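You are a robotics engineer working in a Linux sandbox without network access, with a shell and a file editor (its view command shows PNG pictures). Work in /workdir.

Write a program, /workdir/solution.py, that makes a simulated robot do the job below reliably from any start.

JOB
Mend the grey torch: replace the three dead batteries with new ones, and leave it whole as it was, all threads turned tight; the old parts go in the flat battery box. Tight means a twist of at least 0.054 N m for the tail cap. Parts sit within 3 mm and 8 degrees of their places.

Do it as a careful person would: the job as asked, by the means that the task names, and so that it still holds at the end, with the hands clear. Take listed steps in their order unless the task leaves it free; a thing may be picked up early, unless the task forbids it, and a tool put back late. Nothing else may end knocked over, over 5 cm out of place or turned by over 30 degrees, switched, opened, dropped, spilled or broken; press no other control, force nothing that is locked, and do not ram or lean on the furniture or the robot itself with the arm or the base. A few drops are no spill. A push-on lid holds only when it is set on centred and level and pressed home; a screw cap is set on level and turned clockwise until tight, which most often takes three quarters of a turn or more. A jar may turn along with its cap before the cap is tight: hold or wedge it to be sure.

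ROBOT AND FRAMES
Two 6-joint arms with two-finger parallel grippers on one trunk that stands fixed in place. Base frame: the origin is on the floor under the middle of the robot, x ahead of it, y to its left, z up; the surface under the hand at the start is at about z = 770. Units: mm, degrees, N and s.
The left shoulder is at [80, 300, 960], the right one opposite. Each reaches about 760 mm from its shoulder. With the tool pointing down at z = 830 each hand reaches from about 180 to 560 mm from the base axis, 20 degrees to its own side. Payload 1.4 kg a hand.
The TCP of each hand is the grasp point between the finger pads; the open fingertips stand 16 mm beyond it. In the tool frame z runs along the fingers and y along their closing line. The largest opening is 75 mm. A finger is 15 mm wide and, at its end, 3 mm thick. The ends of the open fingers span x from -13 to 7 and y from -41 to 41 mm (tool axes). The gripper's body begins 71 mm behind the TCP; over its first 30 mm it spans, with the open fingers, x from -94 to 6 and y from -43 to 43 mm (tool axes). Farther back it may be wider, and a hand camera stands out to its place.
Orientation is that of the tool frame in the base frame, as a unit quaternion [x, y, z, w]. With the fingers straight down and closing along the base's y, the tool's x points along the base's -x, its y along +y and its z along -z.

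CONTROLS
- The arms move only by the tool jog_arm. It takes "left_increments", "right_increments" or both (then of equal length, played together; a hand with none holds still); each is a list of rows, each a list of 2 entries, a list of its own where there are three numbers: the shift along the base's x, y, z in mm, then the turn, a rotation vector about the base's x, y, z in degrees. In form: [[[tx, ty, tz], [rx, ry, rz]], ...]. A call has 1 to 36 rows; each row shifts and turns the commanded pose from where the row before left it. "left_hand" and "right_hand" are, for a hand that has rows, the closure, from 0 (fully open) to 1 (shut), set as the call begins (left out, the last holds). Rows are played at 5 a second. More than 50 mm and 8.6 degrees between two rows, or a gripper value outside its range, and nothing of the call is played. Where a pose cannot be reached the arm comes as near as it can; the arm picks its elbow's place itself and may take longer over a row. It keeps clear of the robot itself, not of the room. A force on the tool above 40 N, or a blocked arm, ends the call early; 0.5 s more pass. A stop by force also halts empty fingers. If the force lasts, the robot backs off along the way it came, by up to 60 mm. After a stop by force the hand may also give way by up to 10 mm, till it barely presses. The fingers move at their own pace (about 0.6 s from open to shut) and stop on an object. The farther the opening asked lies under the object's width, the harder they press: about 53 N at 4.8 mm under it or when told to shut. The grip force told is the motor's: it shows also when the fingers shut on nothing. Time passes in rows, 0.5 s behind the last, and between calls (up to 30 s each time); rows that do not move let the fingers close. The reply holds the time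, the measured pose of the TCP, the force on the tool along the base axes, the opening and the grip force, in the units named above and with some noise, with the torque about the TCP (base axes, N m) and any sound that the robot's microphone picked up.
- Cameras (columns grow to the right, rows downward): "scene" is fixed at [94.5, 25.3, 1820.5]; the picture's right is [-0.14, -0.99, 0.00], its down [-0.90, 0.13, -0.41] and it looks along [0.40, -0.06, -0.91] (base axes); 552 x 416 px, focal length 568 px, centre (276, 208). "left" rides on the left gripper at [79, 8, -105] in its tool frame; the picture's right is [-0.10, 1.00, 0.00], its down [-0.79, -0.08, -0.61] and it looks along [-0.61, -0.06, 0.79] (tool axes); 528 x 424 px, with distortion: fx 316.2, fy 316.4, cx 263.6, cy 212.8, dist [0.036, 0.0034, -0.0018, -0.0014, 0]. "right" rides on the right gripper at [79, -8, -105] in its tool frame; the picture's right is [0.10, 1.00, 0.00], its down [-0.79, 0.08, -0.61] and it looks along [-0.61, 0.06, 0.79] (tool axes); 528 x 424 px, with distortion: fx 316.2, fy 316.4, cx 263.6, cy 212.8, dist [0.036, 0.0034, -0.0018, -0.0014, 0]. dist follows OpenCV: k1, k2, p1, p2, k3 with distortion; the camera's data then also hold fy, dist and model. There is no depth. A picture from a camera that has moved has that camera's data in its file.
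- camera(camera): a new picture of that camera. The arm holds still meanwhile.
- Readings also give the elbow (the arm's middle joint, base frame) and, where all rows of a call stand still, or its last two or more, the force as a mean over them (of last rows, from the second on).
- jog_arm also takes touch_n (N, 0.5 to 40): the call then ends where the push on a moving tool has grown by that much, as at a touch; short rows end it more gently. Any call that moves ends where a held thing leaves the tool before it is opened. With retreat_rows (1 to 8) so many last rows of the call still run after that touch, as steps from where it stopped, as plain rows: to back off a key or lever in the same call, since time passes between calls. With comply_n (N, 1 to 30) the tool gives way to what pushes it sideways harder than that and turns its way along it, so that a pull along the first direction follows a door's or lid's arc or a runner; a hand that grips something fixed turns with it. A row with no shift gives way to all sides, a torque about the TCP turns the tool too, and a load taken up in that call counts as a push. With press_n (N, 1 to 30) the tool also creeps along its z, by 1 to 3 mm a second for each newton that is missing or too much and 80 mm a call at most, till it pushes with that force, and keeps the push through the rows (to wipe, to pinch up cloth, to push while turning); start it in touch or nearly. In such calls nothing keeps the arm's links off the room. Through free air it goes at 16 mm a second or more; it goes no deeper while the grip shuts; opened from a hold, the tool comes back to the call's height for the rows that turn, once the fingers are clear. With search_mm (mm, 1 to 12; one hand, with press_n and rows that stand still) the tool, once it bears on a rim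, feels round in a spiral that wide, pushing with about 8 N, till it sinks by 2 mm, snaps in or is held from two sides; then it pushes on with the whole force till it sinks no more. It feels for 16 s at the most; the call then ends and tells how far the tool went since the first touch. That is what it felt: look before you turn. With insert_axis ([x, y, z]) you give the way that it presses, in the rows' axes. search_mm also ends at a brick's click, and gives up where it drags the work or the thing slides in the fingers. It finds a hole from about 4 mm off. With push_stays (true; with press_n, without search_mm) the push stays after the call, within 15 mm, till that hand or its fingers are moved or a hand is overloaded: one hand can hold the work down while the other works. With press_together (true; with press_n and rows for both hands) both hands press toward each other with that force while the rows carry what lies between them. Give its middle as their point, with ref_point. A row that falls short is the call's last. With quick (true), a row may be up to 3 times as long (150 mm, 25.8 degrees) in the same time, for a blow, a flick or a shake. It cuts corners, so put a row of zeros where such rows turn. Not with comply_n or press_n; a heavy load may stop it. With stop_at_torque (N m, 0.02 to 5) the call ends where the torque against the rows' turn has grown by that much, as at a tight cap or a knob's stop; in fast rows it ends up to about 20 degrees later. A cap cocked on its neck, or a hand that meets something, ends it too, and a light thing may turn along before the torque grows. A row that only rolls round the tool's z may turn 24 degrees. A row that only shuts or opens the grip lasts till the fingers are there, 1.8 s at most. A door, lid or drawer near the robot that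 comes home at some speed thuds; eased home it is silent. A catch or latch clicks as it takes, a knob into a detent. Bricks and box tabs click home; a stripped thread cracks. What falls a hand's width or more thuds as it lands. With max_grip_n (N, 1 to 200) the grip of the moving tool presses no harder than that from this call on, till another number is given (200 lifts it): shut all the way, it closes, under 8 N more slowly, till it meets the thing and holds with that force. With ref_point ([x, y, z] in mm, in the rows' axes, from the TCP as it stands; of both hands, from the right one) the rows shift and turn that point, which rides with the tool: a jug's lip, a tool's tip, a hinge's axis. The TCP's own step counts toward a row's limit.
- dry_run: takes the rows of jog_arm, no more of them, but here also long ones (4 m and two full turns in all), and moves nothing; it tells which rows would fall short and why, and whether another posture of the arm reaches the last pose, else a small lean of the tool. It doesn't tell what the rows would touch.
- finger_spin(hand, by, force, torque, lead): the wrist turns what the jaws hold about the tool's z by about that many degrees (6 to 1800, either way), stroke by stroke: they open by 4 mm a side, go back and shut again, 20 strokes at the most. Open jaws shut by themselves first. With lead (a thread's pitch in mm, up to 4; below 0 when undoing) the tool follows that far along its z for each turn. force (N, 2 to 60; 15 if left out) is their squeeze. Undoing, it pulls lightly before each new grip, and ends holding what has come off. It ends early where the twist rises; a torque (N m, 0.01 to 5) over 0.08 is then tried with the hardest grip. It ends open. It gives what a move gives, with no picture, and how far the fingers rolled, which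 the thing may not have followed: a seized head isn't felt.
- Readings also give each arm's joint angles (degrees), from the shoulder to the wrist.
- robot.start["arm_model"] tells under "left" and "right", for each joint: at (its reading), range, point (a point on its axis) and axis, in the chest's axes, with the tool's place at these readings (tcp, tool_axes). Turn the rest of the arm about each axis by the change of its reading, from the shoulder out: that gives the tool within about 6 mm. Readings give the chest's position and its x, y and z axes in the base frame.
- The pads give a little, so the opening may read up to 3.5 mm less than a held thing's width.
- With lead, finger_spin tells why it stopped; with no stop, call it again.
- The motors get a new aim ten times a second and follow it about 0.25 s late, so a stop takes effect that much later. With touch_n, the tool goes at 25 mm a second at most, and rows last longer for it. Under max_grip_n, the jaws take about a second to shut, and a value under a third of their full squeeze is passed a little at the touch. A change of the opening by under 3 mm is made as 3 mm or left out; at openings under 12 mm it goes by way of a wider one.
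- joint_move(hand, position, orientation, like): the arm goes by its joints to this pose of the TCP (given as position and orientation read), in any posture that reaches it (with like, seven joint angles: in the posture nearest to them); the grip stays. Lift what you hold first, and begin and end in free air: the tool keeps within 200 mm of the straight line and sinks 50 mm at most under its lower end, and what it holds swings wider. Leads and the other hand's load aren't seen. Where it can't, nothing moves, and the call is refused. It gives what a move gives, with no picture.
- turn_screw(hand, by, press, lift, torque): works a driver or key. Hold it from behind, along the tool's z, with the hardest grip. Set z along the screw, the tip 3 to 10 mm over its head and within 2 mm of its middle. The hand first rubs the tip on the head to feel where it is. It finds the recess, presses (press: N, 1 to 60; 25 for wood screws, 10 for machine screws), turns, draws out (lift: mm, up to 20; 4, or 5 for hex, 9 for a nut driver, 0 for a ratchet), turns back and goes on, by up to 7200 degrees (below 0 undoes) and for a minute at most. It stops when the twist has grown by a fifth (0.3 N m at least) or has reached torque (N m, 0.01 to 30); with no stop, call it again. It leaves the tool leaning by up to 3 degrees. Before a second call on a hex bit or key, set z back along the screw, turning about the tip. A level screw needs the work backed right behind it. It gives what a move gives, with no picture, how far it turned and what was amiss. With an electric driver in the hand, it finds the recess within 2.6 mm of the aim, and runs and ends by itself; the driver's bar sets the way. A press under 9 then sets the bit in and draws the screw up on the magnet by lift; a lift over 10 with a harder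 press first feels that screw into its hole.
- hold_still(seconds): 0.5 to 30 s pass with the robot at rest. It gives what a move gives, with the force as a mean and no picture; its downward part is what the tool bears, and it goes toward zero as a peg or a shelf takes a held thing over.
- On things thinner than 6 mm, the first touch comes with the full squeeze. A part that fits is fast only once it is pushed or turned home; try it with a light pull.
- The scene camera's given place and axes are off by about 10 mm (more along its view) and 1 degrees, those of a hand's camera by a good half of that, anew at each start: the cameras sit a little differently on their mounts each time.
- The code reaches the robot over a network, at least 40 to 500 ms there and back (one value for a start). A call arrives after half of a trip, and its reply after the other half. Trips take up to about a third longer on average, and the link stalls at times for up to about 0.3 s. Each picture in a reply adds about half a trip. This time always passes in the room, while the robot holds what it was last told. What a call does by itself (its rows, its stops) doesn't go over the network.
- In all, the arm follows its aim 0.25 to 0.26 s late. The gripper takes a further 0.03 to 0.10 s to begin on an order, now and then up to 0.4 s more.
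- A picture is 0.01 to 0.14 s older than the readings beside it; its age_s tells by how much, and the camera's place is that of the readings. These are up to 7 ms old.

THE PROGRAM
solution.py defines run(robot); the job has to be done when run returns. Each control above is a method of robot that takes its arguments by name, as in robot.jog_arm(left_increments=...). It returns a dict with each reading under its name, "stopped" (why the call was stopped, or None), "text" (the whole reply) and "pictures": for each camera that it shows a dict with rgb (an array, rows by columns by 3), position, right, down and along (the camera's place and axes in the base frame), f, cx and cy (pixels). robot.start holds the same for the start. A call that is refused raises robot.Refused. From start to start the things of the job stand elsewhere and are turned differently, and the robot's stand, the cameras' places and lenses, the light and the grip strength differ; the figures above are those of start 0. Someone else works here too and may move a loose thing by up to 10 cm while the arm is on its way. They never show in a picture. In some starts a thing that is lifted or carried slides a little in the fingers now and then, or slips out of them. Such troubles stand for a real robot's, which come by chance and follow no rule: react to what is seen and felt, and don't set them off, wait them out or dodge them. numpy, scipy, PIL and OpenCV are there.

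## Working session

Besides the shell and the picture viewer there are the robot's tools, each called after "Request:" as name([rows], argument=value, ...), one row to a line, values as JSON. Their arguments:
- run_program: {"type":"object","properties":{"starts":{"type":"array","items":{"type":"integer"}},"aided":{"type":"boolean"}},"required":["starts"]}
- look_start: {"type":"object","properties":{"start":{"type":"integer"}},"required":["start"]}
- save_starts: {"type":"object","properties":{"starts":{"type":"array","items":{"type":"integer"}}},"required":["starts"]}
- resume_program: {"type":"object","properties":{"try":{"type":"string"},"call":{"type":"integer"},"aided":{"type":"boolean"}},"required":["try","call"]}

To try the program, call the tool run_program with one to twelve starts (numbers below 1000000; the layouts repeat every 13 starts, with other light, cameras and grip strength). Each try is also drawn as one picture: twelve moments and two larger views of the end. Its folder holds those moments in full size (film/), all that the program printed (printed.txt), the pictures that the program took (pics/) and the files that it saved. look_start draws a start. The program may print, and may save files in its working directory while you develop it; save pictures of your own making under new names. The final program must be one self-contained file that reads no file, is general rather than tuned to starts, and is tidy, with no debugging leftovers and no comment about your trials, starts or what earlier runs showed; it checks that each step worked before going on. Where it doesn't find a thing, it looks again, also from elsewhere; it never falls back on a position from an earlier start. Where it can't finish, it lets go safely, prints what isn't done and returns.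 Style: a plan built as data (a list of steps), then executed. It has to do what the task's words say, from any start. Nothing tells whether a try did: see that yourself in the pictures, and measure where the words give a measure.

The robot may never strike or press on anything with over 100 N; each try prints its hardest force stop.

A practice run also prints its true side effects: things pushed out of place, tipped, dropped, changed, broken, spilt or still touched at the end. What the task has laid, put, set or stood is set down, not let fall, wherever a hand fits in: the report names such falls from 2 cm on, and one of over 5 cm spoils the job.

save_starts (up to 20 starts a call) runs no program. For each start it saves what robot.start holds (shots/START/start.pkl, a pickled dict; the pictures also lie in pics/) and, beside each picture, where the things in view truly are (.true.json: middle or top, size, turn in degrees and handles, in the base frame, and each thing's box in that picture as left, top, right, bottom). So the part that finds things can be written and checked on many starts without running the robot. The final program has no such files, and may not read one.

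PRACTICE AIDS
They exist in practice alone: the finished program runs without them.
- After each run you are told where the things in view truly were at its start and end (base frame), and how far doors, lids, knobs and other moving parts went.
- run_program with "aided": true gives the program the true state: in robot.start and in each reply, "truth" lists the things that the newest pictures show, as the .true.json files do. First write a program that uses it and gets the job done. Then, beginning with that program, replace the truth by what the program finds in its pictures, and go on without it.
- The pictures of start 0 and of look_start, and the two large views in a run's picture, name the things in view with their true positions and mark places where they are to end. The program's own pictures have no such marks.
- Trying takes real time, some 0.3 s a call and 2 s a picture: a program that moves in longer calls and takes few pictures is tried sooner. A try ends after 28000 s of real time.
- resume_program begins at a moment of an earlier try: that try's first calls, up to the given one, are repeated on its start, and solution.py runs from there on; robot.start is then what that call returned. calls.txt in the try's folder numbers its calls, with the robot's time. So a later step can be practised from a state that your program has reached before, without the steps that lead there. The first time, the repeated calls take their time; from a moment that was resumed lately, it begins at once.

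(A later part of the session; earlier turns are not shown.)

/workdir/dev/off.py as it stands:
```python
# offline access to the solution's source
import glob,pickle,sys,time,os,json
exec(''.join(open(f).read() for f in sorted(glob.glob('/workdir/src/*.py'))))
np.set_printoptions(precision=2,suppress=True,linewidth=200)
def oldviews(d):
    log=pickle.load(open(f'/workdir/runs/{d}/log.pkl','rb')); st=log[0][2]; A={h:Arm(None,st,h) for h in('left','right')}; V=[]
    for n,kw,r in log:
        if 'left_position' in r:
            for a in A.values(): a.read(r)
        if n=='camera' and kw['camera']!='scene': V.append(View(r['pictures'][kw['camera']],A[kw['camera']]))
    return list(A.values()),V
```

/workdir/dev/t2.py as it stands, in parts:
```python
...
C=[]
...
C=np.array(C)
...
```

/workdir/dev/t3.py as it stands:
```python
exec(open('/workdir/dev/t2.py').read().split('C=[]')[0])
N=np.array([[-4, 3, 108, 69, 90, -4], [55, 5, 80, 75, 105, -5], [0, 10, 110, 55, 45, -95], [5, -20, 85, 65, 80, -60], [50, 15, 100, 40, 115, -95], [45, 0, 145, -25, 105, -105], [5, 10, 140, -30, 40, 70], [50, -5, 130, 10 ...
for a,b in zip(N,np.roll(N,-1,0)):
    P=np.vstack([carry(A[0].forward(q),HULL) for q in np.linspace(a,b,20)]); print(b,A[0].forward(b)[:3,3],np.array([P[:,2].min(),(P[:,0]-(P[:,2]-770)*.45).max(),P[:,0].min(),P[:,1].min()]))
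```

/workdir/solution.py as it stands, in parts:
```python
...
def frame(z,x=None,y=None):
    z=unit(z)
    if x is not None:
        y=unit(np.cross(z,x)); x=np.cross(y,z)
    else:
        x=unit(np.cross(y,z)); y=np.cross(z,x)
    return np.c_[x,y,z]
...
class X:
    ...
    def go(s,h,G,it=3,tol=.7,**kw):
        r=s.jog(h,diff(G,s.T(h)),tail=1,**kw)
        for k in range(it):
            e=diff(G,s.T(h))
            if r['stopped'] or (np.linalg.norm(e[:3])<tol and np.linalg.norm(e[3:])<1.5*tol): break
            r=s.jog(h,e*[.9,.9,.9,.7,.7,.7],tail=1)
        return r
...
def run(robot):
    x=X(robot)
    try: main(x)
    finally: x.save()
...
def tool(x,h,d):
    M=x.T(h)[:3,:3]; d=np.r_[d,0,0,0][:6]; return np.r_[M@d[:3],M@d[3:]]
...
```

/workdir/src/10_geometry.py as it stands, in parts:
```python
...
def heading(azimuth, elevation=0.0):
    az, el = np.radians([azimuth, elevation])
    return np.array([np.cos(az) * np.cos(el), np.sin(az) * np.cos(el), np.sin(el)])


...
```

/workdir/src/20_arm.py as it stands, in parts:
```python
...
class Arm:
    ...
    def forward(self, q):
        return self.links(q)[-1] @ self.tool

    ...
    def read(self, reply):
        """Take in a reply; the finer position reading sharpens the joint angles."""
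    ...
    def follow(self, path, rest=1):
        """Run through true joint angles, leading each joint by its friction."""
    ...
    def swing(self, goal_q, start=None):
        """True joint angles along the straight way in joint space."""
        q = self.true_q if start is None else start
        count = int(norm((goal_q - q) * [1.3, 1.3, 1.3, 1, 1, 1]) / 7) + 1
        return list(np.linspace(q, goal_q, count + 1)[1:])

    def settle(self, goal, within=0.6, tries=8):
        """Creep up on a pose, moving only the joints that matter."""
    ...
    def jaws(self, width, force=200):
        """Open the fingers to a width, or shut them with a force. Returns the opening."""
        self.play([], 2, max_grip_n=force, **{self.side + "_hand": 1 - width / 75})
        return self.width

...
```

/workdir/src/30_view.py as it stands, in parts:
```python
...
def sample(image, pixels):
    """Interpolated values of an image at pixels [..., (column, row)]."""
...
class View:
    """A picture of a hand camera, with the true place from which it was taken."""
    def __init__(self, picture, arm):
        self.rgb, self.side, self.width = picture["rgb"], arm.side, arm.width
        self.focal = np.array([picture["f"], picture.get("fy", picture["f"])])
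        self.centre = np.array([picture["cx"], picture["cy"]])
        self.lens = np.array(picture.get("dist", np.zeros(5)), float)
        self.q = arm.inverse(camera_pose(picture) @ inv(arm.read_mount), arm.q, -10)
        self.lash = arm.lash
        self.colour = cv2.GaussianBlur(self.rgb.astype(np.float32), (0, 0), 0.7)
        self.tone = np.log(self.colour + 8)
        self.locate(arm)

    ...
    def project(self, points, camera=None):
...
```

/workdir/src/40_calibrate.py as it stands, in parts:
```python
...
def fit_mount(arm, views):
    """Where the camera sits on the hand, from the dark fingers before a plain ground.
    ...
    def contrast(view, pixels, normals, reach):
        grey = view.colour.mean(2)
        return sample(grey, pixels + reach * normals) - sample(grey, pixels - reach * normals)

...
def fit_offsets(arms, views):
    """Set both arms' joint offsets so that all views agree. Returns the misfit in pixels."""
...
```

```bash
cd /workdir && python3 - <<'EOF'
import re
s=open('src/40_calibrate.py').read()
s=s.replace("""        grey = view.colour.mean(2)
        return sample(grey, pixels + reach * normals) - sample(grey, pixels - reach * normals)""","""        return (sample(view.grey, pixels + reach * normals)
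                - sample(view.grey, pixels - reach * normals))""")
open('src/40_calibrate.py','w').write(s)
s=open('src/30_view.py').read()
s=s.replace("        self.tone = np.log(self.colour + 8)\n","        self.grey, self.tone = self.colour.mean(2), np.log(self.colour + 8)\n")
open('src/30_view.py','w').write(s)
s=open('dev/t3.py').read()
s=s.replace("[5, 10, 140, -30, 40, 70], ","").replace("[0, 20, 80, 75, 55, 15]","[5,5,135,-20,45,70], [0, 20, 80, 75, 55, 15]")
open('dev/t3.py','w').write(s)
EOF
python3 dev/t3.py | cut -d']' -f1,3
cat > src/60_robot.py <<'EOF'
# ---------------------------------------------------------------- the robot as a whole

HOME = np.array([-4.0, 3, 108, 69, 90, -4])
# Joint angles, the same for either arm, from which the camera sees the middle of the table.
SURVEY = [[55, 5, 80, 75, 105, -5], [0, 10, 110, 55, 45, -95], [5, -20, 85, 65, 80, -60],
          [50, 15, 100, 40, 115, -95], [45, 0, 145, -25, 105, -105], [50, -5, 130, 10, 125, 15],
          [55, 15, 100, 35, 125, 45], [50, 5, 105, 35, 115, 70], [60, 10, 90, 60, 130, 35],
          [55, 15, 90, 60, 125, 70], [40, 25, 70, 75, 100, 75], [0, 15, 75, 80, 50, 50],
          [5, 5, 135, -20, 45, 70], [0, 20, 80, 75, 55, 15]]


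class Body:
    """Both arms, and the link to the robot."""

    def __init__(self, robot):
        self.robot = robot
        self.arms = [Arm(self.call, robot.start, side) for side in ("left", "right")]
        self.left, self.right = self.arms
        self.survey = []

    def call(self, name, **options):
        reply = getattr(self.robot, name)(**options)
        if "left_position" in reply:
            for arm in self.arms:
                arm.read(reply)
                if reply["stopped"] and arm.side + "_increments" in options:
                    arm.command, arm.lean = arm.q, np.zeros(6)
        return reply

    def calibrate(self):
        """Find how the cameras sit on the hands and by how much the joints read wrong."""
        self.survey = []
        for arm in self.arms:
            arm.go(arm.forward(HOME))
            arm.go(frame([400, 320 * arm.sign, 1060], heading(0, -12), -EZ))
            views = []
            for width in (25, 75):
                arm.jaws(width)
                views.append(arm.look())
            arm.mount, misfit = fit_mount(arm, views)
            print(arm.side, "mount", gap(arm.mount, arm.read_mount), misfit)  #D
            arm.follow(arm.swing(HOME), 0)
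            for q in SURVEY:
                arm.follow(arm.swing(q), 4)
                self.survey.append(arm.look())
            arm.follow(arm.swing(HOME))
        misfit = fit_offsets(self.arms, self.survey)
        print("offsets", self.left.offset, self.right.offset, misfit)  #D


EOF
cat > dev/harness.py <<'EOF'
# ---- development harness
import pickle,time,os,traceback
np.set_printoptions(precision=2,suppress=True,linewidth=200)
class Tap:
    def __init__(s,robot,n=0): s.rb=robot; s.start=robot.start; s.n=n; s.log=[]; s.things=robot.start.get('truth',[]); s.truth={t['name']:t for t in s.things}; s.t=0
    def __getattr__(s,name):
        def f(**kw):
            r=getattr(s.rb,name)(**kw); s.n+=1; s.t=r.get('time',s.t)
            if r.get('truth'): s.things=r['truth']; s.truth.update({t['name']:t for t in s.things})
            extra=[l for l in r['text'].split('\n') if not l.startswith(('time','left_','right_','chest','taken','left joints allow','right joints allow'))]
            if r['stopped'] or extra: print('  !',s.n,name,r['stopped'],[e[:150] for e in extra])
            s.log.append((s.n,name,kw,{k:v for k,v in r.items() if k not in('pictures','truth')})); return r
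        return f
    def tr(s,*names):
        for t in s.things:
            if t['name'] in names: print('    T',t['name'],t.get('centre',t.get('top')),'yaw',t.get('yaw'),'tilt',t.get('tilt'),t.get('foot_top_z',''),t.get('now',''))
def _vget(v): return {k:x for k,x in v.__dict__.items() if k not in('colour','tone','grey','free')}|{'_free':np.packbits(v.free>0)}
def _vset(v,d):
    v.__dict__.update(d); v.colour=cv2.GaussianBlur(v.rgb.astype(np.float32),(0,0),.7); v.grey,v.tone=v.colour.mean(2),np.log(v.colour+8); v.free=np.unpackbits(v.__dict__.pop('_free')).reshape(v.rgb.shape[:2]).astype(np.float32)
View.__getstate__,View.__setstate__=_vget,_vset
import types,copyreg
class Pk(pickle.Pickler):
    def persistent_id(s,o):
        if isinstance(o,Tap): return 'TAP'
        if isinstance(o,(type,types.FunctionType)) and globals().get(o.__name__) is o and o.__module__==Tap.__module__: return o.__name__
class Up(pickle.Unpickler):
    def persistent_load(s,p): return globals().get(p)
def dump(o,f):
    with open(f,'wb') as h: Pk(h).dump(o)
def load(f): return Up(open(f,'rb')).load()
VIEWS={}; _look=Arm.look
def look(a,*p,**k):
    v=_look(a,*p,**k); v.n=TAP.n; v.truth=TAP.things; v.hands={b.side:(b.at,b.width) for b in JOB.arms}; v.tag='/'.join(f.name for f in traceback.extract_stack()[-5:-1]); VIEWS[v.n]=v; return v
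Arm.look=look
def mark(tag=''):
    sv=JOB.survey; dump(JOB,f'state_{TAP.n}.pkl'); print(f'== mark {TAP.n} t={TAP.t:.0f} {tag}')
def dev(robot,main,resume):
    global TAP,JOB
    TAP=Tap(robot,resume[1] if resume else 0)
    if resume:
        JOB=load(f'/workdir/runs/{resume[0]}/state_{resume[1]}.pkl'); C=globals().get('Job',Body); fresh=C.__new__(C); JOB.__class__=C
        class R0: start=pickle.load(open('/workdir/shots/1/start.pkl','rb'))
        fresh.__init__(R0)
        for o,f in zip([JOB]+JOB.arms,[fresh]+fresh.arms):
            for k,x in f.__dict__.items(): o.__dict__.setdefault(k,x)
    else: JOB=globals().get('Job',Body)(TAP)
    try: main(JOB)
    except Exception: print(traceback.format_exc()[-900:])
    finally: mark('end'); dump(VIEWS,'views.pkl'); dump(TAP.log,'log.pkl')
def show(a,tag=''): print(tag,'#',TAP.n,a.side,a.at[:3,3],'q',a.q.round(1),'F',a.force,'M',a.moment,'w',a.width)
EOF
cat > mk.py <<'EOF'
#!/usr/bin/env python3
# mk.py [dev/eN.py [try call]] ; no args = final
import sys,glob,re
s=''.join(open(f).read() for f in sorted(glob.glob('/workdir/src/*.py')))
if len(sys.argv)==1: s=''.join(l for l in s.splitlines(True) if not l.rstrip().endswith('#D')).rstrip()+'\n'
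else:
    r=(sys.argv[2],int(sys.argv[3])) if len(sys.argv)>2 else None
    s+=open('/workdir/dev/harness.py').read()+open(sys.argv[1]).read()+f'\ndef run(robot): dev(robot,main,{r})\n'
compile(s,'solution.py','exec'); open('/workdir/solution.py','w').write(s)
EOF
chmod +x mk.py
cat >> dev/off.py <<'EOF'
exec(open('/workdir/dev/harness.py').read())
def views(d): return load(glob.glob(f'/workdir/runs/{d}')[0]+'/views.pkl')
def state(d,n=None):
    fs=sorted(glob.glob(f'/workdir/runs/{d}/state_*.pkl'),key=lambda f:int(f.split('_')[-1][:-4])); return load(fs[-1] if n is None else f'/workdir/runs/{d}/state_{n}.pkl')
def sheet(ims,cols=3,out='a',labels=None,gam=.6):
    h=max(i.shape[0] for i in ims); w=max(i.shape[1] for i in ims); W=np.zeros((h*-(-len(ims)//cols),w*min(cols,len(ims)),3),np.uint8)
    for k,i in enumerate(ims):
        i=np.ascontiguousarray((255*(np.clip(i if i.ndim==3 else np.dstack([i]*3),0,255)/255)**gam).astype(np.uint8))
        if labels is not None: cv2.putText(i,str(labels[k]),(2,12),0,.45,(255,255,0))
        W[h*(k//cols):,w*(k%cols):][:i.shape[0],:i.shape[1]]=i
    cv2.imwrite(f'/workdir/v/{out}.png',W[:,:,::-1])
def crop(v,at=None,size=180,sc=2,pts=(),im=None):
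    c=v.project(v.tool[:3,3] if at is None else np.array(at,float)); o=np.round(c-size/2)
    i=cv2.warpAffine(v.rgb if im is None else im,np.array([[sc,0,-o[0]*sc],[0,sc,-o[1]*sc]],float),(int(size*sc),)*2,flags=cv2.INTER_CUBIC)
    for P,col in zip(pts,((0,255,0),(0,255,255),(255,0,255),(255,255,0))*9):
        for p in (v.project(np.reshape(P,(-1,3)))-o)*sc: cv2.circle(i,tuple(int(x) for x in np.round(p)),1,col,-1) if np.size(P)<30 else cv2.circle(i,tuple(int(x) for x in np.round(p)),0,col,-1)
    return i
EOF
cat > sv.py <<'EOF'
#!/usr/bin/env python3
# sv.py run [size scale cols] n...   views of a run -> v/a.png (size 0 = whole)
exec(open('/workdir/dev/off.py').read())
V=views(sys.argv[1]); size,sc,cols=int(sys.argv[2]),float(sys.argv[3]),int(sys.argv[4]); K=sorted(V); ns=[]
for a in sys.argv[5:] or [':']:
    if ':' in a: ns+=eval(f'K[{a}]')
    elif '..' in a: lo,hi=map(int,a.split('..')); ns+=[k for k in K if lo<=k<=hi]
    else: ns.append(int(a))
sheet([crop(V[n],None,size,sc) if size else cv2.resize(V[n].rgb,None,fx=sc,fy=sc,interpolation=cv2.INTER_AREA) for n in ns],cols,labels=[f'{n}{V[n].side[0]}' for n in ns])
EOF
chmod +x sv.py
cat > dev/e10.py <<'EOF'
def main(j):
    j.calibrate(); mark('calibrated')
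    for a in j.arms:
        for p,az,el in (([330,200,960],0,-60),([300,60,960],0,-60),([300,100,930],-30,-50)):
            G=frame(np.array(p)*[1,a.sign,1],heading(az*a.sign,el),-EZ); n=TAP.n
            try: a.go(G); e0=gap(G,a.at); a.settle(G); print(TAP.n-n,e0,gap(G,a.at)); a.look()
            except Trouble as e: print(e)
        a.follow(a.swing(HOME))
EOF
./mk.py dev/e10.py
```

```text
[ 55.   5.  80.  75. 105.  -5.] [935.47 297.59 158.56 -43.64
[  0.  10. 110.  55.  45. -95.] [905.73 367.21 158.56 -43.64
[  5. -20.  85.  65.  80. -60.] [905.73 367.21 167.25 182.64
[ 50.  15. 100.  40. 115. -95.] [946.   358.36 167.25 -66.56
[  45.    0.  145.  -25.  105. -105.] [905.18 364.87 157.4  -66.56
[ 50.  -5. 130.  10. 125.  15.] [897.22 350.65 156.59 -11.46
[ 55.  15. 100.  35. 125.  45.] [913.35 301.85 165.17 -68.05
[ 50.   5. 105.  35. 115.  70.] [936.25 299.47 196.47 -68.05
[ 60.  10.  90.  60. 130.  35.] [955.66 283.8  154.14 -69.68
[ 55.  15.  90.  60. 125.  70.] [960.45 271.19 154.14 -69.68
[ 40.  25.  70.  75. 100.  75.] [960.29 319.32 176.21 -59.5 
[ 0. 15. 75. 80. 50. 50.] [972.14 348.32 244.45 -56.36
[  5.   5. 135. -20.  45.  70.] [935.11 383.68 270.71  93.59
[ 0. 20. 80. 75. 55. 15.] [929.22 393.84 270.71  93.59
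[ -4.   3. 108.  69.  90.  -4.] [935.47 358.14 199.38 152.23
```

Request:
run_program(starts=[0,1,2,3,4,5,6,7,8,9,10,11], aided=true)

```text
start 0: the program ran to its end; ended at 240 s after 130 calls; force stops 0; side effects: none; picture: runs/014_start0/film.png
truly, at the start (base frame, mm): torch middle [439.0, -51.0, 822.0], turned -120.0 degrees; new white battery middle [485.0, 164.0, 798.0], turned 160.0 degrees; new white battery middle [493.0, 120.0, 798.0], turned 160.0 degrees; new white battery middle [501.0, 76.0, 798.0], turned 160.0 degrees; tail cap middle [439.0, -51.0, 867.0], turned -120.0 degrees; flat battery box top [659.0, -355.0, 773.0], turned -75.0 degrees; drive gear middle [410.0, -305.0, 792.0], turned -90.0 degrees; storage cell middle [425.0, -253.0, 789.0], turned -90.0 degrees; middle gear middle [410.0, -370.0, 786.0], turned -90.0 degrees; storage cell middle [505.0, -253.0, 789.0], turned -90.0 degrees; small gear middle [515.0, -305.0, 788.0], turned -90.0 degrees; dynamo middle [515.0, -370.0, 791.0], turned -90.0 degrees; upper case middle [405.0, -505.0, 792.0], turned -90.0 degrees; battery stand middle [511.0, 123.0, 781.0], turned -80.0 degrees; assembly board middle [455.0, -505.0, 779.0], turned -90.0 degrees; lower case middle [515.0, -505.0, 796.0], turned -90.0 degrees
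truly, at the end (base frame, mm): torch middle [439.0, -51.0, 822.0], turned -120.0 degrees; new white battery middle [485.0, 164.0, 798.0], turned 160.0 degrees; new white battery middle [493.0, 120.0, 798.0], turned 160.0 degrees; new white battery middle [501.0, 76.0, 798.0], turned 160.0 degrees; tail cap middle [439.0, -51.0, 867.0], turned -120.0 degrees; flat battery box top [659.0, -355.0, 773.0], turned -75.0 degrees; drive gear middle [410.0, -305.0, 792.0], turned -90.0 degrees; middle gear middle [410.0, -370.0, 786.0], turned -90.0 degrees; storage cell middle [425.0, -253.0, 789.0], turned -90.0 degrees; upper case middle [405.0, -505.0, 792.0], turned -90.0 degrees; storage cell middle [505.0, -253.0, 789.0], turned -90.0 degrees; small gear middle [515.0, -305.0, 788.0], turned -90.0 degrees; dynamo middle [515.0, -370.0, 791.0], turned -90.0 degrees; assembly board middle [455.0, -505.0, 779.0], turned -90.0 degrees; grey torch button middle [439.0, -51.0, 875.0], slid to -0.0 (shut 0.0, open 2.0); lower case middle [515.0, -505.0, 796.0], turned -90.0 degrees
truly, parts that move: grey torch button slides from 0 (shut) to 2 (open) mm: -0 at the start, -0 to -0 on the way, -0 at the end; grey torch zoom head slides from 0 (shut) to 14 (open) mm: 0 at the start, 0 to 0 on the way, 0 at the end
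left mount [-1.89  1.84 -4.29 -0.18  0.4  -0.33] 0.19701375957662515
right mount [ 0.41 -0.61  8.07  0.2   0.3   0.69] 0.10701114416653024
offsets [-0.11 -0.62  0.14 -4.14  0.83 -0.02] [-0.19 -0.22  0.19 -4.97 -0.8   4.61] 0.26765330804492204
== mark 72 t=147 calibrated
9 [ 3.82  0.74 -1.69  0.64 -0.8   0.79] [-1.13  0.4  -3.31  0.28  0.62  0.09]
5 [-3.11 -1.83  5.62 -0.53 -0.24  0.11] [ 0.41  0.28  0.2   0.06 -0.23  0.21]
9 [ 4.24 -5.4  -0.6  -0.27 -0.67 -2.12] [ 0.24  0.12  3.34 -0.08 -0.64 -0.31]
9 [ 3.8  -0.46 -0.78 -0.58 -1.09 -1.37] [-0.31  1.04 -0.17  0.22  0.16  0.51]
9 [ 0.41 -1.02  2.6  -0.14 -0.29 -1.14] [ 0.86  1.77 -0.89  0.45 -0.06  0.07]
9 [ 3.94  3.37  1.    0.47 -1.13  1.4 ] [-0.87 -0.04 -0.93 -0.08  0.21 -0.  ]
== mark 130 t=240 end

start 1: the program ran to its end; ended at 238 s after 131 calls; force stops 0; side effects: none; picture: runs/014_start1/film.png
truly, at the start (base frame, mm): torch middle [342.0, 147.0, 822.0], turned -41.0 degrees; new white battery middle [408.0, 299.0, 798.0], turned 150.0 degrees; new white battery middle [409.0, 254.0, 798.0], turned 150.0 degrees; new white battery middle [410.0, 209.0, 798.0], turned 150.0 degrees; tail cap middle [342.0, 147.0, 867.0], turned -41.0 degrees; lower case middle [415.0, -355.0, 796.0], turned -90.0 degrees; battery stand middle [427.0, 254.0, 781.0], turned -89.0 degrees; assembly board middle [355.0, -355.0, 779.0], turned -90.0 degrees; dynamo middle [415.0, -220.0, 791.0], turned -90.0 degrees; upper case middle [305.0, -355.0, 792.0], turned -90.0 degrees; middle gear middle [310.0, -220.0, 786.0], turned -90.0 degrees; untested alkaline battery middle [539.0, -317.0, 779.0], turned 157.0 degrees; test battery box middle [542.0, -330.0, 791.0], turned -95.0 degrees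; small gear middle [415.0, -155.0, 788.0], turned -90.0 degrees; untested alkaline battery middle [550.0, -295.0, 779.0], turned -3.0 degrees; untested alkaline battery middle [542.0, -356.0, 779.0], turned 17.0 degrees
truly, at the end (base frame, mm): torch middle [342.0, 147.0, 822.0], turned -41.0 degrees; new white battery middle [408.0, 299.0, 798.0], turned 150.0 degrees; new white battery middle [409.0, 254.0, 798.0], turned 150.0 degrees; new white battery middle [410.0, 209.0, 798.0], turned 150.0 degrees; tail cap middle [342.0, 147.0, 867.0], turned -41.0 degrees; flat battery box top [557.0, -197.0, 773.0], turned -70.0 degrees; upper case middle [305.0, -355.0, 792.0], turned -90.0 degrees; assembly board middle [355.0, -355.0, 779.0], turned -90.0 degrees; grey torch button middle [342.0, 147.0, 875.0], slid to -0.0 (shut 0.0, open 2.0); middle gear middle [310.0, -220.0, 786.0], turned -90.0 degrees; lower case middle [415.0, -355.0, 796.0], turned -90.0 degrees; dynamo middle [415.0, -220.0, 791.0], turned -90.0 degrees; battery stand middle [427.0, 254.0, 781.0], turned -89.0 degrees; drive gear middle [310.0, -155.0, 792.0], turned -90.0 degrees; grey torch zoom head middle [342.0, 147.0, 786.0], slid to 0.0 (shut 0.0, open 14.0); small gear middle [415.0, -155.0, 788.0], turned -90.0 degrees
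truly, parts that move: grey torch zoom head slides from 0 (shut) to 14 (open) mm: 0 at the start, 0 to 0 on the way, 0 at the end; grey torch button slides from 0 (shut) to 2 (open) mm: -0 at the start, -0 to -0 on the way, -0 at the end
left mount [-0.21 -5.18  3.84 -0.08  0.16  0.23] 0.10420227353038676
right mount [ 0.22 -2.83  5.18 -0.21  0.65  0.15] 0.1099472627043834
offsets [ 0.84  0.75 -0.58  2.7   1.04  0.06] [-0.73  0.41  0.15  2.89 -0.94 -1.48] 0.28685425831974937
== mark 72 t=146 calibrated
9 [ 4.83 -0.99 -0.09  0.33 -1.54  0.9 ] [ 0.3  -0.02 -1.29  0.14  0.15 -0.22]
9 [ 2.91 -0.42  4.32 -0.41 -0.41  0.18] [ 0.73  0.81  1.15  0.01 -0.4   0.18]
6 [ 3.29 -3.95  0.03 -0.5  -0.26 -1.83] [ 0.4  -0.09 -0.32 -0.11 -0.06  0.31]
9 [ 4.28  0.46 -0.6  -0.46 -1.52 -0.84] [-0.88 -1.32  1.65 -0.27 -0.14 -0.01]
9 [ 0.96 -0.38  1.58  0.2  -0.24 -0.75] [ 0.04  0.57 -0.46  0.17  0.05 -0.04]
9 [ 1.25  3.77 -0.17  0.28 -0.48  1.72] [-0.77  0.38  0.38  0.11  0.11  0.19]
== mark 131 t=238 end

start 2: the program ran to its end; ended at 235 s after 128 calls; force stops 0; side effects: none; picture: runs/014_start2/film.png
truly, at the start (base frame, mm): torch middle [351.0, 87.0, 822.0], turned -59.0 degrees; new white battery middle [328.0, 255.0, 798.0], turned 153.0 degrees; new white battery middle [330.0, 210.0, 798.0], turned 153.0 degrees; tail cap middle [351.0, 87.0, 867.0], turned -59.0 degrees; lower case middle [365.0, -355.0, 796.0], turned -90.0 degrees; battery stand middle [346.0, 256.0, 781.0], turned -87.0 degrees; dynamo middle [365.0, -220.0, 791.0], turned -90.0 degrees; untested alkaline battery middle [489.0, -317.0, 779.0], turned 157.0 degrees; test battery box middle [492.0, -330.0, 791.0], turned -95.0 degrees; untested alkaline battery middle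 [500.0, -295.0, 779.0], turned -3.0 degrees; untested alkaline battery middle [492.0, -356.0, 779.0], turned 17.0 degrees; assembly board middle [305.0, -355.0, 779.0], turned -90.0 degrees; upper case middle [255.0, -355.0, 792.0], turned -90.0 degrees; small gear middle [365.0, -155.0, 788.0], turned -90.0 degrees; flat battery box middle [498.0, -178.0, 791.0], turned -59.0 degrees; middle gear middle [260.0, -220.0, 786.0], turned -90.0 degrees
truly, at the end (base frame, mm): torch middle [351.0, 87.0, 822.0], turned -59.0 degrees; tail cap middle [351.0, 87.0, 867.0], turned -59.0 degrees; flat battery box top [498.0, -178.0, 773.0], turned -59.0 degrees; upper case middle [255.0, -355.0, 792.0], turned -90.0 degrees; assembly board middle [305.0, -355.0, 779.0], turned -90.0 degrees; lower case middle [365.0, -355.0, 796.0], turned -90.0 degrees; battery stand middle [346.0, 256.0, 781.0], turned -87.0 degrees; middle gear middle [260.0, -220.0, 786.0], turned -90.0 degrees; dynamo middle [365.0, -220.0, 791.0], turned -90.0 degrees; drive gear middle [260.0, -155.0, 792.0], turned -90.0 degrees; small gear middle [365.0, -155.0, 788.0], turned -90.0 degrees; lamp board middle [365.0, -490.0, 794.0], turned -90.0 degrees; grey torch button middle [351.0, 87.0, 875.0], slid to -0.0 (shut 0.0, open 2.0); test battery box middle [492.0, -330.0, 791.0], turned -95.0 degrees; untested alkaline battery middle [489.0, -317.0, 779.0], turned 157.0 degrees; untested alkaline battery middle [492.0, -356.0, 779.0], turned 17.0 degrees
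truly, parts that move: grey torch button slides from 0 (shut) to 2 (open) mm: -0 at the start, -0 to -0 on the way, -0 at the end; grey torch zoom head slides from 0 (shut) to 14 (open) mm: 0 at the start, 0 to 0 on the way, 0 at the end; test key slides from 0 (shut) to 2 (open) mm: -0 at the start, -0 to -0 on the way, -0 at the end
left mount [-5.54  1.81  1.36 -0.26 -0.66 -0.13] 0.19969419935205332
right mount [-7.66  2.48  3.   -0.23 -0.29 -0.14] 0.19595751951062668
offsets [-0.28  0.68 -0.44  0.28 -0.67 -1.08] [ 0.41  0.93 -1.13 -0.46 -0.04 -6.71] 0.26651846348020725
== mark 72 t=156 calibrated
7 [ 3.87  1.29 -1.25  0.25 -1.58  1.17] [ 0.54  0.03  0.1  -0.05 -0.1   0.24]
6 [ 0.45  0.03  4.27  0.13 -0.4   0.49] [ 0.02  0.11  0.17  0.03  0.05 -0.12]
9 [ 3.18 -4.51 -0.92 -0.51 -0.7  -1.97] [-1.67  1.74 -2.79  0.51  0.32 -0.08]
9 [ 3.5  -0.58 -1.   -0.38 -1.07 -1.23] [-0.8   0.47 -0.93  0.18  0.36 -0.09]
8 [-0.95 -0.81  4.26 -0.17 -0.3  -0.52] [-0.29  0.18 -0.28 -0.04 -0.1   0.01]
9 [ 3.52  3.37  1.29  0.51 -0.9   1.83] [ 0.35 -1.28 -1.97 -0.41  0.14 -0.35]
== mark 128 t=235 end

start 3: the program ran to its end; ended at 245 s after 124 calls; force stops 0; side effects: none; picture: runs/014_start3/film.png
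truly, at the start (base frame, mm): torch middle [316.0, 228.0, 822.0], turned -39.0 degrees; new white battery middle [387.0, 355.0, 798.0], turned 149.0 degrees; new white battery middle [386.0, 310.0, 798.0], turned 149.0 degrees; new white battery middle [386.0, 265.0, 798.0], turned 149.0 degrees; tail cap middle [316.0, 228.0, 867.0], turned -39.0 degrees; flat battery box top [556.0, -125.0, 773.0], turned -77.0 degrees; lower case middle [415.0, -305.0, 796.0], turned -90.0 degrees; battery stand middle [404.0, 310.0, 781.0], turned -91.0 degrees; grey torch button middle [316.0, 228.0, 875.0], slid to -0.0 (shut 0.0, open 2.0); assembly board middle [355.0, -305.0, 779.0], turned -90.0 degrees; upper case middle [305.0, -305.0, 792.0], turned -90.0 degrees; grey torch zoom head middle [316.0, 228.0, 786.0], slid to 0.0 (shut 0.0, open 14.0); dynamo middle [415.0, -170.0, 791.0], turned -90.0 degrees; lamp board middle [415.0, -440.0, 794.0], turned -90.0 degrees; test battery box middle [542.0, -280.0, 791.0], turned -95.0 degrees; untested alkaline battery middle [542.0, -306.0, 779.0], turned 17.0 degrees
truly, at the end (base frame, mm): torch middle [316.0, 228.0, 822.0], turned -39.0 degrees; new white battery middle [387.0, 355.0, 798.0], turned 149.0 degrees; new white battery middle [386.0, 310.0, 798.0], turned 149.0 degrees; new white battery middle [386.0, 265.0, 798.0], turned 149.0 degrees; tail cap middle [316.0, 228.0, 867.0], turned -39.0 degrees; flat battery box top [556.0, -125.0, 773.0], turned -77.0 degrees; upper case middle [305.0, -305.0, 792.0], turned -90.0 degrees; assembly board middle [355.0, -305.0, 779.0], turned -90.0 degrees; grey torch zoom head middle [316.0, 228.0, 786.0], slid to 0.0 (shut 0.0, open 14.0); battery stand middle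 [404.0, 310.0, 781.0], turned -91.0 degrees; lower case middle [415.0, -305.0, 796.0], turned -90.0 degrees; winding crank middle [305.0, -472.0, 790.0], turned -90.0 degrees; middle gear middle [310.0, -170.0, 786.0], turned -90.0 degrees; lamp board middle [415.0, -440.0, 794.0], turned -90.0 degrees; dynamo middle [415.0, -170.0, 791.0], turned -90.0 degrees; front lens middle [415.0, -500.0, 794.0], turned -90.0 degrees
truly, parts that move: grey torch button slides from 0 (shut) to 2 (open) mm: -0 at the start, -0 to -0 on the way, -0 at the end; grey torch zoom head slides from 0 (shut) to 14 (open) mm: 0 at the start, 0 to 0 on the way, 0 at the end
left mount [ 1.15  0.79  9.66 -0.66 -0.11  0.27] 0.12365927508190655
right mount [ 1.64 -2.08  0.08 -0.5   0.02  0.19] 0.19259136580453032
offsets [ 0.96  0.18 -0.16  1.66  2.37 -4.69] [ 0.54  0.45 -0.55  2.03  1.13  2.91] 0.2822797939182045
== mark 72 t=165 calibrated
9 [ 4.48  2.64 -1.35  0.43 -1.42  1.16] [-0.07  0.63 -0.14  0.25  0.02  0.08]
6 [ 0.97  1.01  4.26 -0.23 -0.19  0.9 ] [-0.44  0.3  -0.01  0.28  0.   -0.37]
8 [ 3.46 -3.53 -0.34 -0.9  -1.2  -2.01] [ 0.54 -0.01  0.01  0.06 -0.1   0.04]
9 [ 3.27 -1.03  0.13 -0.11 -0.93 -0.66] [-1.03 -0.03 -0.69  0.1   0.05  0.06]
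8 [ 1.13 -0.98  1.36 -0.04  0.23 -0.76] [ 0.11 -0.21 -0.32 -0.06 -0.03 -0.17]
4 [ 3.17  3.81  1.36  0.5  -1.02  1.75] [ 0.52 -0.14  0.01 -0.29 -0.08 -0.  ]
== mark 124 t=245 end

start 4: the program ran to its end; ended at 228 s after 130 calls; force stops 0; side effects: none; picture: runs/014_start4/film.png
truly, at the start (base frame, mm): torch middle [440.0, -116.0, 822.0], turned -138.0 degrees; new white battery middle [399.0, 213.0, 798.0], turned 160.0 degrees; new white battery middle [407.0, 169.0, 798.0], turned 160.0 degrees; new white battery middle [415.0, 125.0, 798.0], turned 160.0 degrees; tail cap middle [440.0, -116.0, 867.0], turned -138.0 degrees; dynamo middle [415.0, -320.0, 791.0], turned -90.0 degrees; small gear middle [415.0, -255.0, 788.0], turned -90.0 degrees; middle gear middle [310.0, -320.0, 786.0], turned -90.0 degrees; storage cell middle [405.0, -203.0, 789.0], turned -90.0 degrees; drive gear middle [310.0, -255.0, 792.0], turned -90.0 degrees; storage cell middle [325.0, -203.0, 789.0], turned -90.0 degrees; flat alkaline battery middle [533.0, -304.0, 800.0], turned -126.0 degrees; flat alkaline battery middle [533.0, -304.0, 789.0], turned 77.0 degrees; battery stand middle [425.0, 172.0, 781.0], turned -80.0 degrees; flat battery box middle [533.0, -304.0, 791.0], turned -76.0 degrees; flat zinc carbon battery middle [533.0, -304.0, 779.0], turned -106.0 degrees
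truly, at the end (base frame, mm): torch middle [440.0, -116.0, 822.0], turned -138.0 degrees; new white battery middle [399.0, 213.0, 798.0], turned 160.0 degrees; new white battery middle [407.0, 169.0, 798.0], turned 160.0 degrees; new white battery middle [415.0, 125.0, 798.0], turned 160.0 degrees; tail cap middle [440.0, -116.0, 867.0], turned -138.0 degrees; flat battery box top [533.0, -304.0, 773.0], turned -76.0 degrees; middle gear middle [310.0, -320.0, 786.0], turned -90.0 degrees; drive gear middle [310.0, -255.0, 792.0], turned -90.0 degrees; dynamo middle [415.0, -320.0, 791.0], turned -90.0 degrees; storage cell middle [325.0, -203.0, 789.0], turned -90.0 degrees; upper case middle [305.0, -455.0, 792.0], turned -90.0 degrees; small gear middle [415.0, -255.0, 788.0], turned -90.0 degrees; storage cell middle [405.0, -203.0, 789.0], turned -90.0 degrees; assembly board middle [355.0, -455.0, 779.0], turned -90.0 degrees; lower case middle [415.0, -455.0, 796.0], turned -90.0 degrees; battery stand middle [425.0, 172.0, 781.0], turned -80.0 degrees
truly, parts that move: grey torch button slides from 0 (shut) to 2 (open) mm: -0 at the start, -0 to -0 on the way, -0 at the end; grey torch zoom head slides from 0 (shut) to 14 (open) mm: 0 at the start, 0 to 0 on the way, 0 at the end
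left mount [-7.42  6.78 -2.4  -0.47 -0.03 -0.78] 0.18445784779825528
right mount [-4.14  4.15  2.27 -0.09 -0.02 -0.  ] 0.10791874544421515
offsets [ 0.21 -0.18  0.02 -0.73  0.08 -0.08] [-1.1  -0.26  0.37 -0.18 -1.94  4.83] 0.2603245681882136
== mark 72 t=151 calibrated
9 [ 3.66  1.43 -1.53  0.39 -1.37  0.94] [-0.34 -0.96  0.65 -0.41  0.09 -0.01]
9 [-1.37 -0.09  0.93  0.25  0.02  0.25] [ 0.2  -0.01  0.91 -0.05 -0.12  0.08]
9 [ 2.01 -2.39 -3.55  0.23 -0.41 -1.84] [-1.13  0.55 -0.76  0.1   0.31 -0.06]
5 [ 3.7  -1.58 -0.45 -0.52 -1.52 -0.8 ] [ 0.08 -0.26  0.21 -0.09  0.02  0.18]
9 [ 1.73  2.8   6.    0.75 -0.28 -0.35] [ 0.25 -1.42  0.19 -0.24 -0.09 -0.38]
9 [ 3.09  3.23  0.48  0.71 -0.78  1.64] [ 0.84  0.41  1.52  0.36 -0.21 -0.41]
== mark 130 t=228 end

start 5: the program ran to its end; ended at 248 s after 129 calls; force stops 0; side effects: none; picture: runs/014_start5/film.png
truly, at the start (base frame, mm): torch middle [366.0, 173.0, 822.0], turned -62.0 degrees; new white battery middle [423.0, 131.0, 798.0], turned 154.0 degrees; flat battery box top [597.0, -340.0, 773.0], turned -89.0 degrees; drive gear middle [360.0, -305.0, 792.0], turned -90.0 degrees; storage cell middle [375.0, -253.0, 789.0], turned -90.0 degrees; small gear middle [465.0, -305.0, 788.0], turned -90.0 degrees; storage cell middle [455.0, -253.0, 789.0], turned -90.0 degrees; middle gear middle [360.0, -370.0, 786.0], turned -90.0 degrees; dynamo middle [465.0, -370.0, 791.0], turned -90.0 degrees; grey torch zoom head middle [366.0, 173.0, 786.0], slid to 0.0 (shut 0.0, open 14.0); flat alkaline battery middle [598.0, -340.0, 800.0], turned -139.0 degrees; upper case middle [355.0, -505.0, 792.0], turned -90.0 degrees; flat alkaline battery middle [598.0, -340.0, 789.0], turned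 64.0 degrees; flat battery box middle [597.0, -340.0, 791.0], turned -89.0 degrees; flat zinc carbon battery middle [597.0, -340.0, 779.0], turned -119.0 degrees; assembly board middle [405.0, -505.0, 779.0], turned -90.0 degrees
truly, at the end (base frame, mm): torch middle [366.0, 173.0, 822.0], turned -62.0 degrees; new white battery middle [423.0, 131.0, 798.0], turned 154.0 degrees; new white battery middle [426.0, 86.0, 798.0], turned 154.0 degrees; new white battery middle [429.0, 41.0, 798.0], turned 154.0 degrees; tail cap middle [366.0, 173.0, 867.0], turned -62.0 degrees; flat battery box top [597.0, -340.0, 773.0], turned -89.0 degrees; grey torch button middle [366.0, 173.0, 875.0], slid to -0.0 (shut 0.0, open 2.0); drive gear middle [360.0, -305.0, 792.0], turned -90.0 degrees; middle gear middle [360.0, -370.0, 786.0], turned -90.0 degrees; storage cell middle [375.0, -253.0, 789.0], turned -90.0 degrees; grey torch zoom head middle [366.0, 173.0, 786.0], slid to 0.0 (shut 0.0, open 14.0); storage cell middle [455.0, -253.0, 789.0], turned -90.0 degrees; small gear middle [465.0, -305.0, 788.0], turned -90.0 degrees; dynamo middle [465.0, -370.0, 791.0], turned -90.0 degrees; upper case middle [355.0, -505.0, 792.0], turned -90.0 degrees; assembly board middle [405.0, -505.0, 779.0], turned -90.0 degrees
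truly, parts that move: grey torch zoom head slides from 0 (shut) to 14 (open) mm: 0 at the start, 0 to 0 on the way, 0 at the end; grey torch button slides from 0 (shut) to 2 (open) mm: -0 at the start, -0 to -0 on the way, -0 at the end
left mount [-4.03  3.44  2.76 -0.25 -0.17  0.14] 0.10761631228190727
right mount [ 2.34 -5.06 -4.85 -0.45  1.01  0.03] 0.19883048555780694
offsets [ 0.19  0.4  -0.5   3.1   1.38 -0.99] [ 0.17 -0.04 -0.15  1.85 -0.89 -4.26] 0.25081697081788473
== mark 72 t=157 calibrated
9 [ 3.07  0.38 -0.58  0.17 -1.66  0.94] [-0.59 -0.21 -1.11  0.07  0.04 -0.1 ]
7 [ 0.45 -1.8   0.78 -0.06  0.25  0.49] [-0.2   0.23  0.24 -0.07  0.19  0.  ]
9 [ 3.81 -2.64  0.72 -0.4  -1.17 -1.58] [-0.99 -0.16 -0.24  0.07  0.16 -0.05]
9 [ 5.27 -1.01 -1.87 -0.19 -1.28 -0.79] [-0.25  0.23 -0.22 -0.01  0.04  0.15]
6 [-0.88 -0.83  0.86 -0.11  0.05 -0.38] [ 0.15  0.07  0.29 -0.05  0.02  0.11]
9 [ 4.19  2.32 -0.9   0.43 -0.62  1.14] [ 1.19 -1.25 -0.76 -0.25 -0.07 -0.65]
== mark 129 t=248 end

start 6: the program ran to its end; ended at 226 s after 130 calls; force stops 0; side effects: none; picture: runs/014_start6/film.png
truly, at the start (base frame, mm): torch middle [454.0, -13.0, 822.0], turned -92.0 degrees; new white battery middle [399.0, 288.0, 798.0], turned 151.0 degrees; new white battery middle [400.0, 243.0, 798.0], turned 151.0 degrees; new white battery middle [401.0, 198.0, 798.0], turned 151.0 degrees; tail cap middle [454.0, -13.0, 867.0], turned -92.0 degrees; lower case middle [415.0, -355.0, 796.0], turned -90.0 degrees; battery stand middle [418.0, 243.0, 781.0], turned -89.0 degrees; assembly board middle [355.0, -355.0, 779.0], turned -90.0 degrees; dynamo middle [415.0, -220.0, 791.0], turned -90.0 degrees; upper case middle [305.0, -355.0, 792.0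], turned -90.0 degrees; middle gear middle [310.0, -220.0, 786.0], turned -90.0 degrees; untested alkaline battery middle [539.0, -317.0, 779.0], turned 157.0 degrees; test battery box middle [542.0, -330.0, 791.0], turned -95.0 degrees; small gear middle [415.0, -155.0, 788.0], turned -90.0 degrees; untested alkaline battery middle [550.0, -295.0, 779.0], turned -3.0 degrees; untested alkaline battery middle [542.0, -356.0, 779.0], turned 17.0 degrees
truly, at the end (base frame, mm): torch middle [454.0, -13.0, 822.0], turned -92.0 degrees; new white battery middle [399.0, 288.0, 798.0], turned 151.0 degrees; new white battery middle [400.0, 243.0, 798.0], turned 151.0 degrees; new white battery middle [401.0, 198.0, 798.0], turned 151.0 degrees; tail cap middle [454.0, -13.0, 867.0], turned -92.0 degrees; flat battery box top [573.0, -182.0, 773.0], turned -102.0 degrees; upper case middle [305.0, -355.0, 792.0], turned -90.0 degrees; assembly board middle [355.0, -355.0, 779.0], turned -90.0 degrees; middle gear middle [310.0, -220.0, 786.0], turned -90.0 degrees; lower case middle [415.0, -355.0, 796.0], turned -90.0 degrees; dynamo middle [415.0, -220.0, 791.0], turned -90.0 degrees; drive gear middle [310.0, -155.0, 792.0], turned -90.0 degrees; battery stand middle [418.0, 243.0, 781.0], turned -89.0 degrees; small gear middle [415.0, -155.0, 788.0], turned -90.0 degrees; lamp board middle [415.0, -490.0, 794.0], turned -90.0 degrees; storage cell middle [325.0, -103.0, 789.0], turned -90.0 degrees
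truly, parts that move: grey torch button slides from 0 (shut) to 2 (open) mm: -0 at the start, -0 to -0 on the way, -0 at the end; grey torch zoom head slides from 0 (shut) to 14 (open) mm: 0 at the start, 0 to 0 on the way, 0 at the end
left mount [ 1.24  4.96 -3.03 -0.75  0.05  0.02] 0.10878875533853571
right mount [-2.87  1.73  3.6   0.11  0.11  0.34] 0.1985480673388028
offsets [ 1.26 -0.02  0.15 -1.16 -0.66  2.56] [-1.12  0.16  0.29  2.02  0.88 -1.99] 0.25665485822399187
== mark 72 t=146 calibrated
9 [ 3.88  1.17 -0.84  0.29 -1.5   0.92] [ 0.75 -1.52  1.09 -0.37 -0.19 -0.43]
9 [-2.38  3.91  0.2   0.61  0.15  0.35] [-1.03  0.83 -1.58  0.39  0.16 -0.03]
9 [ 4.23 -1.2   0.31 -0.37 -0.74 -1.23] [ 1.18  1.48 -1.37  0.42  0.02  0.27]
8 [ 4.56  0.89 -0.42 -0.41 -1.3  -0.72] [ 0.14 -0.05  0.43 -0.03 -0.03  0.29]
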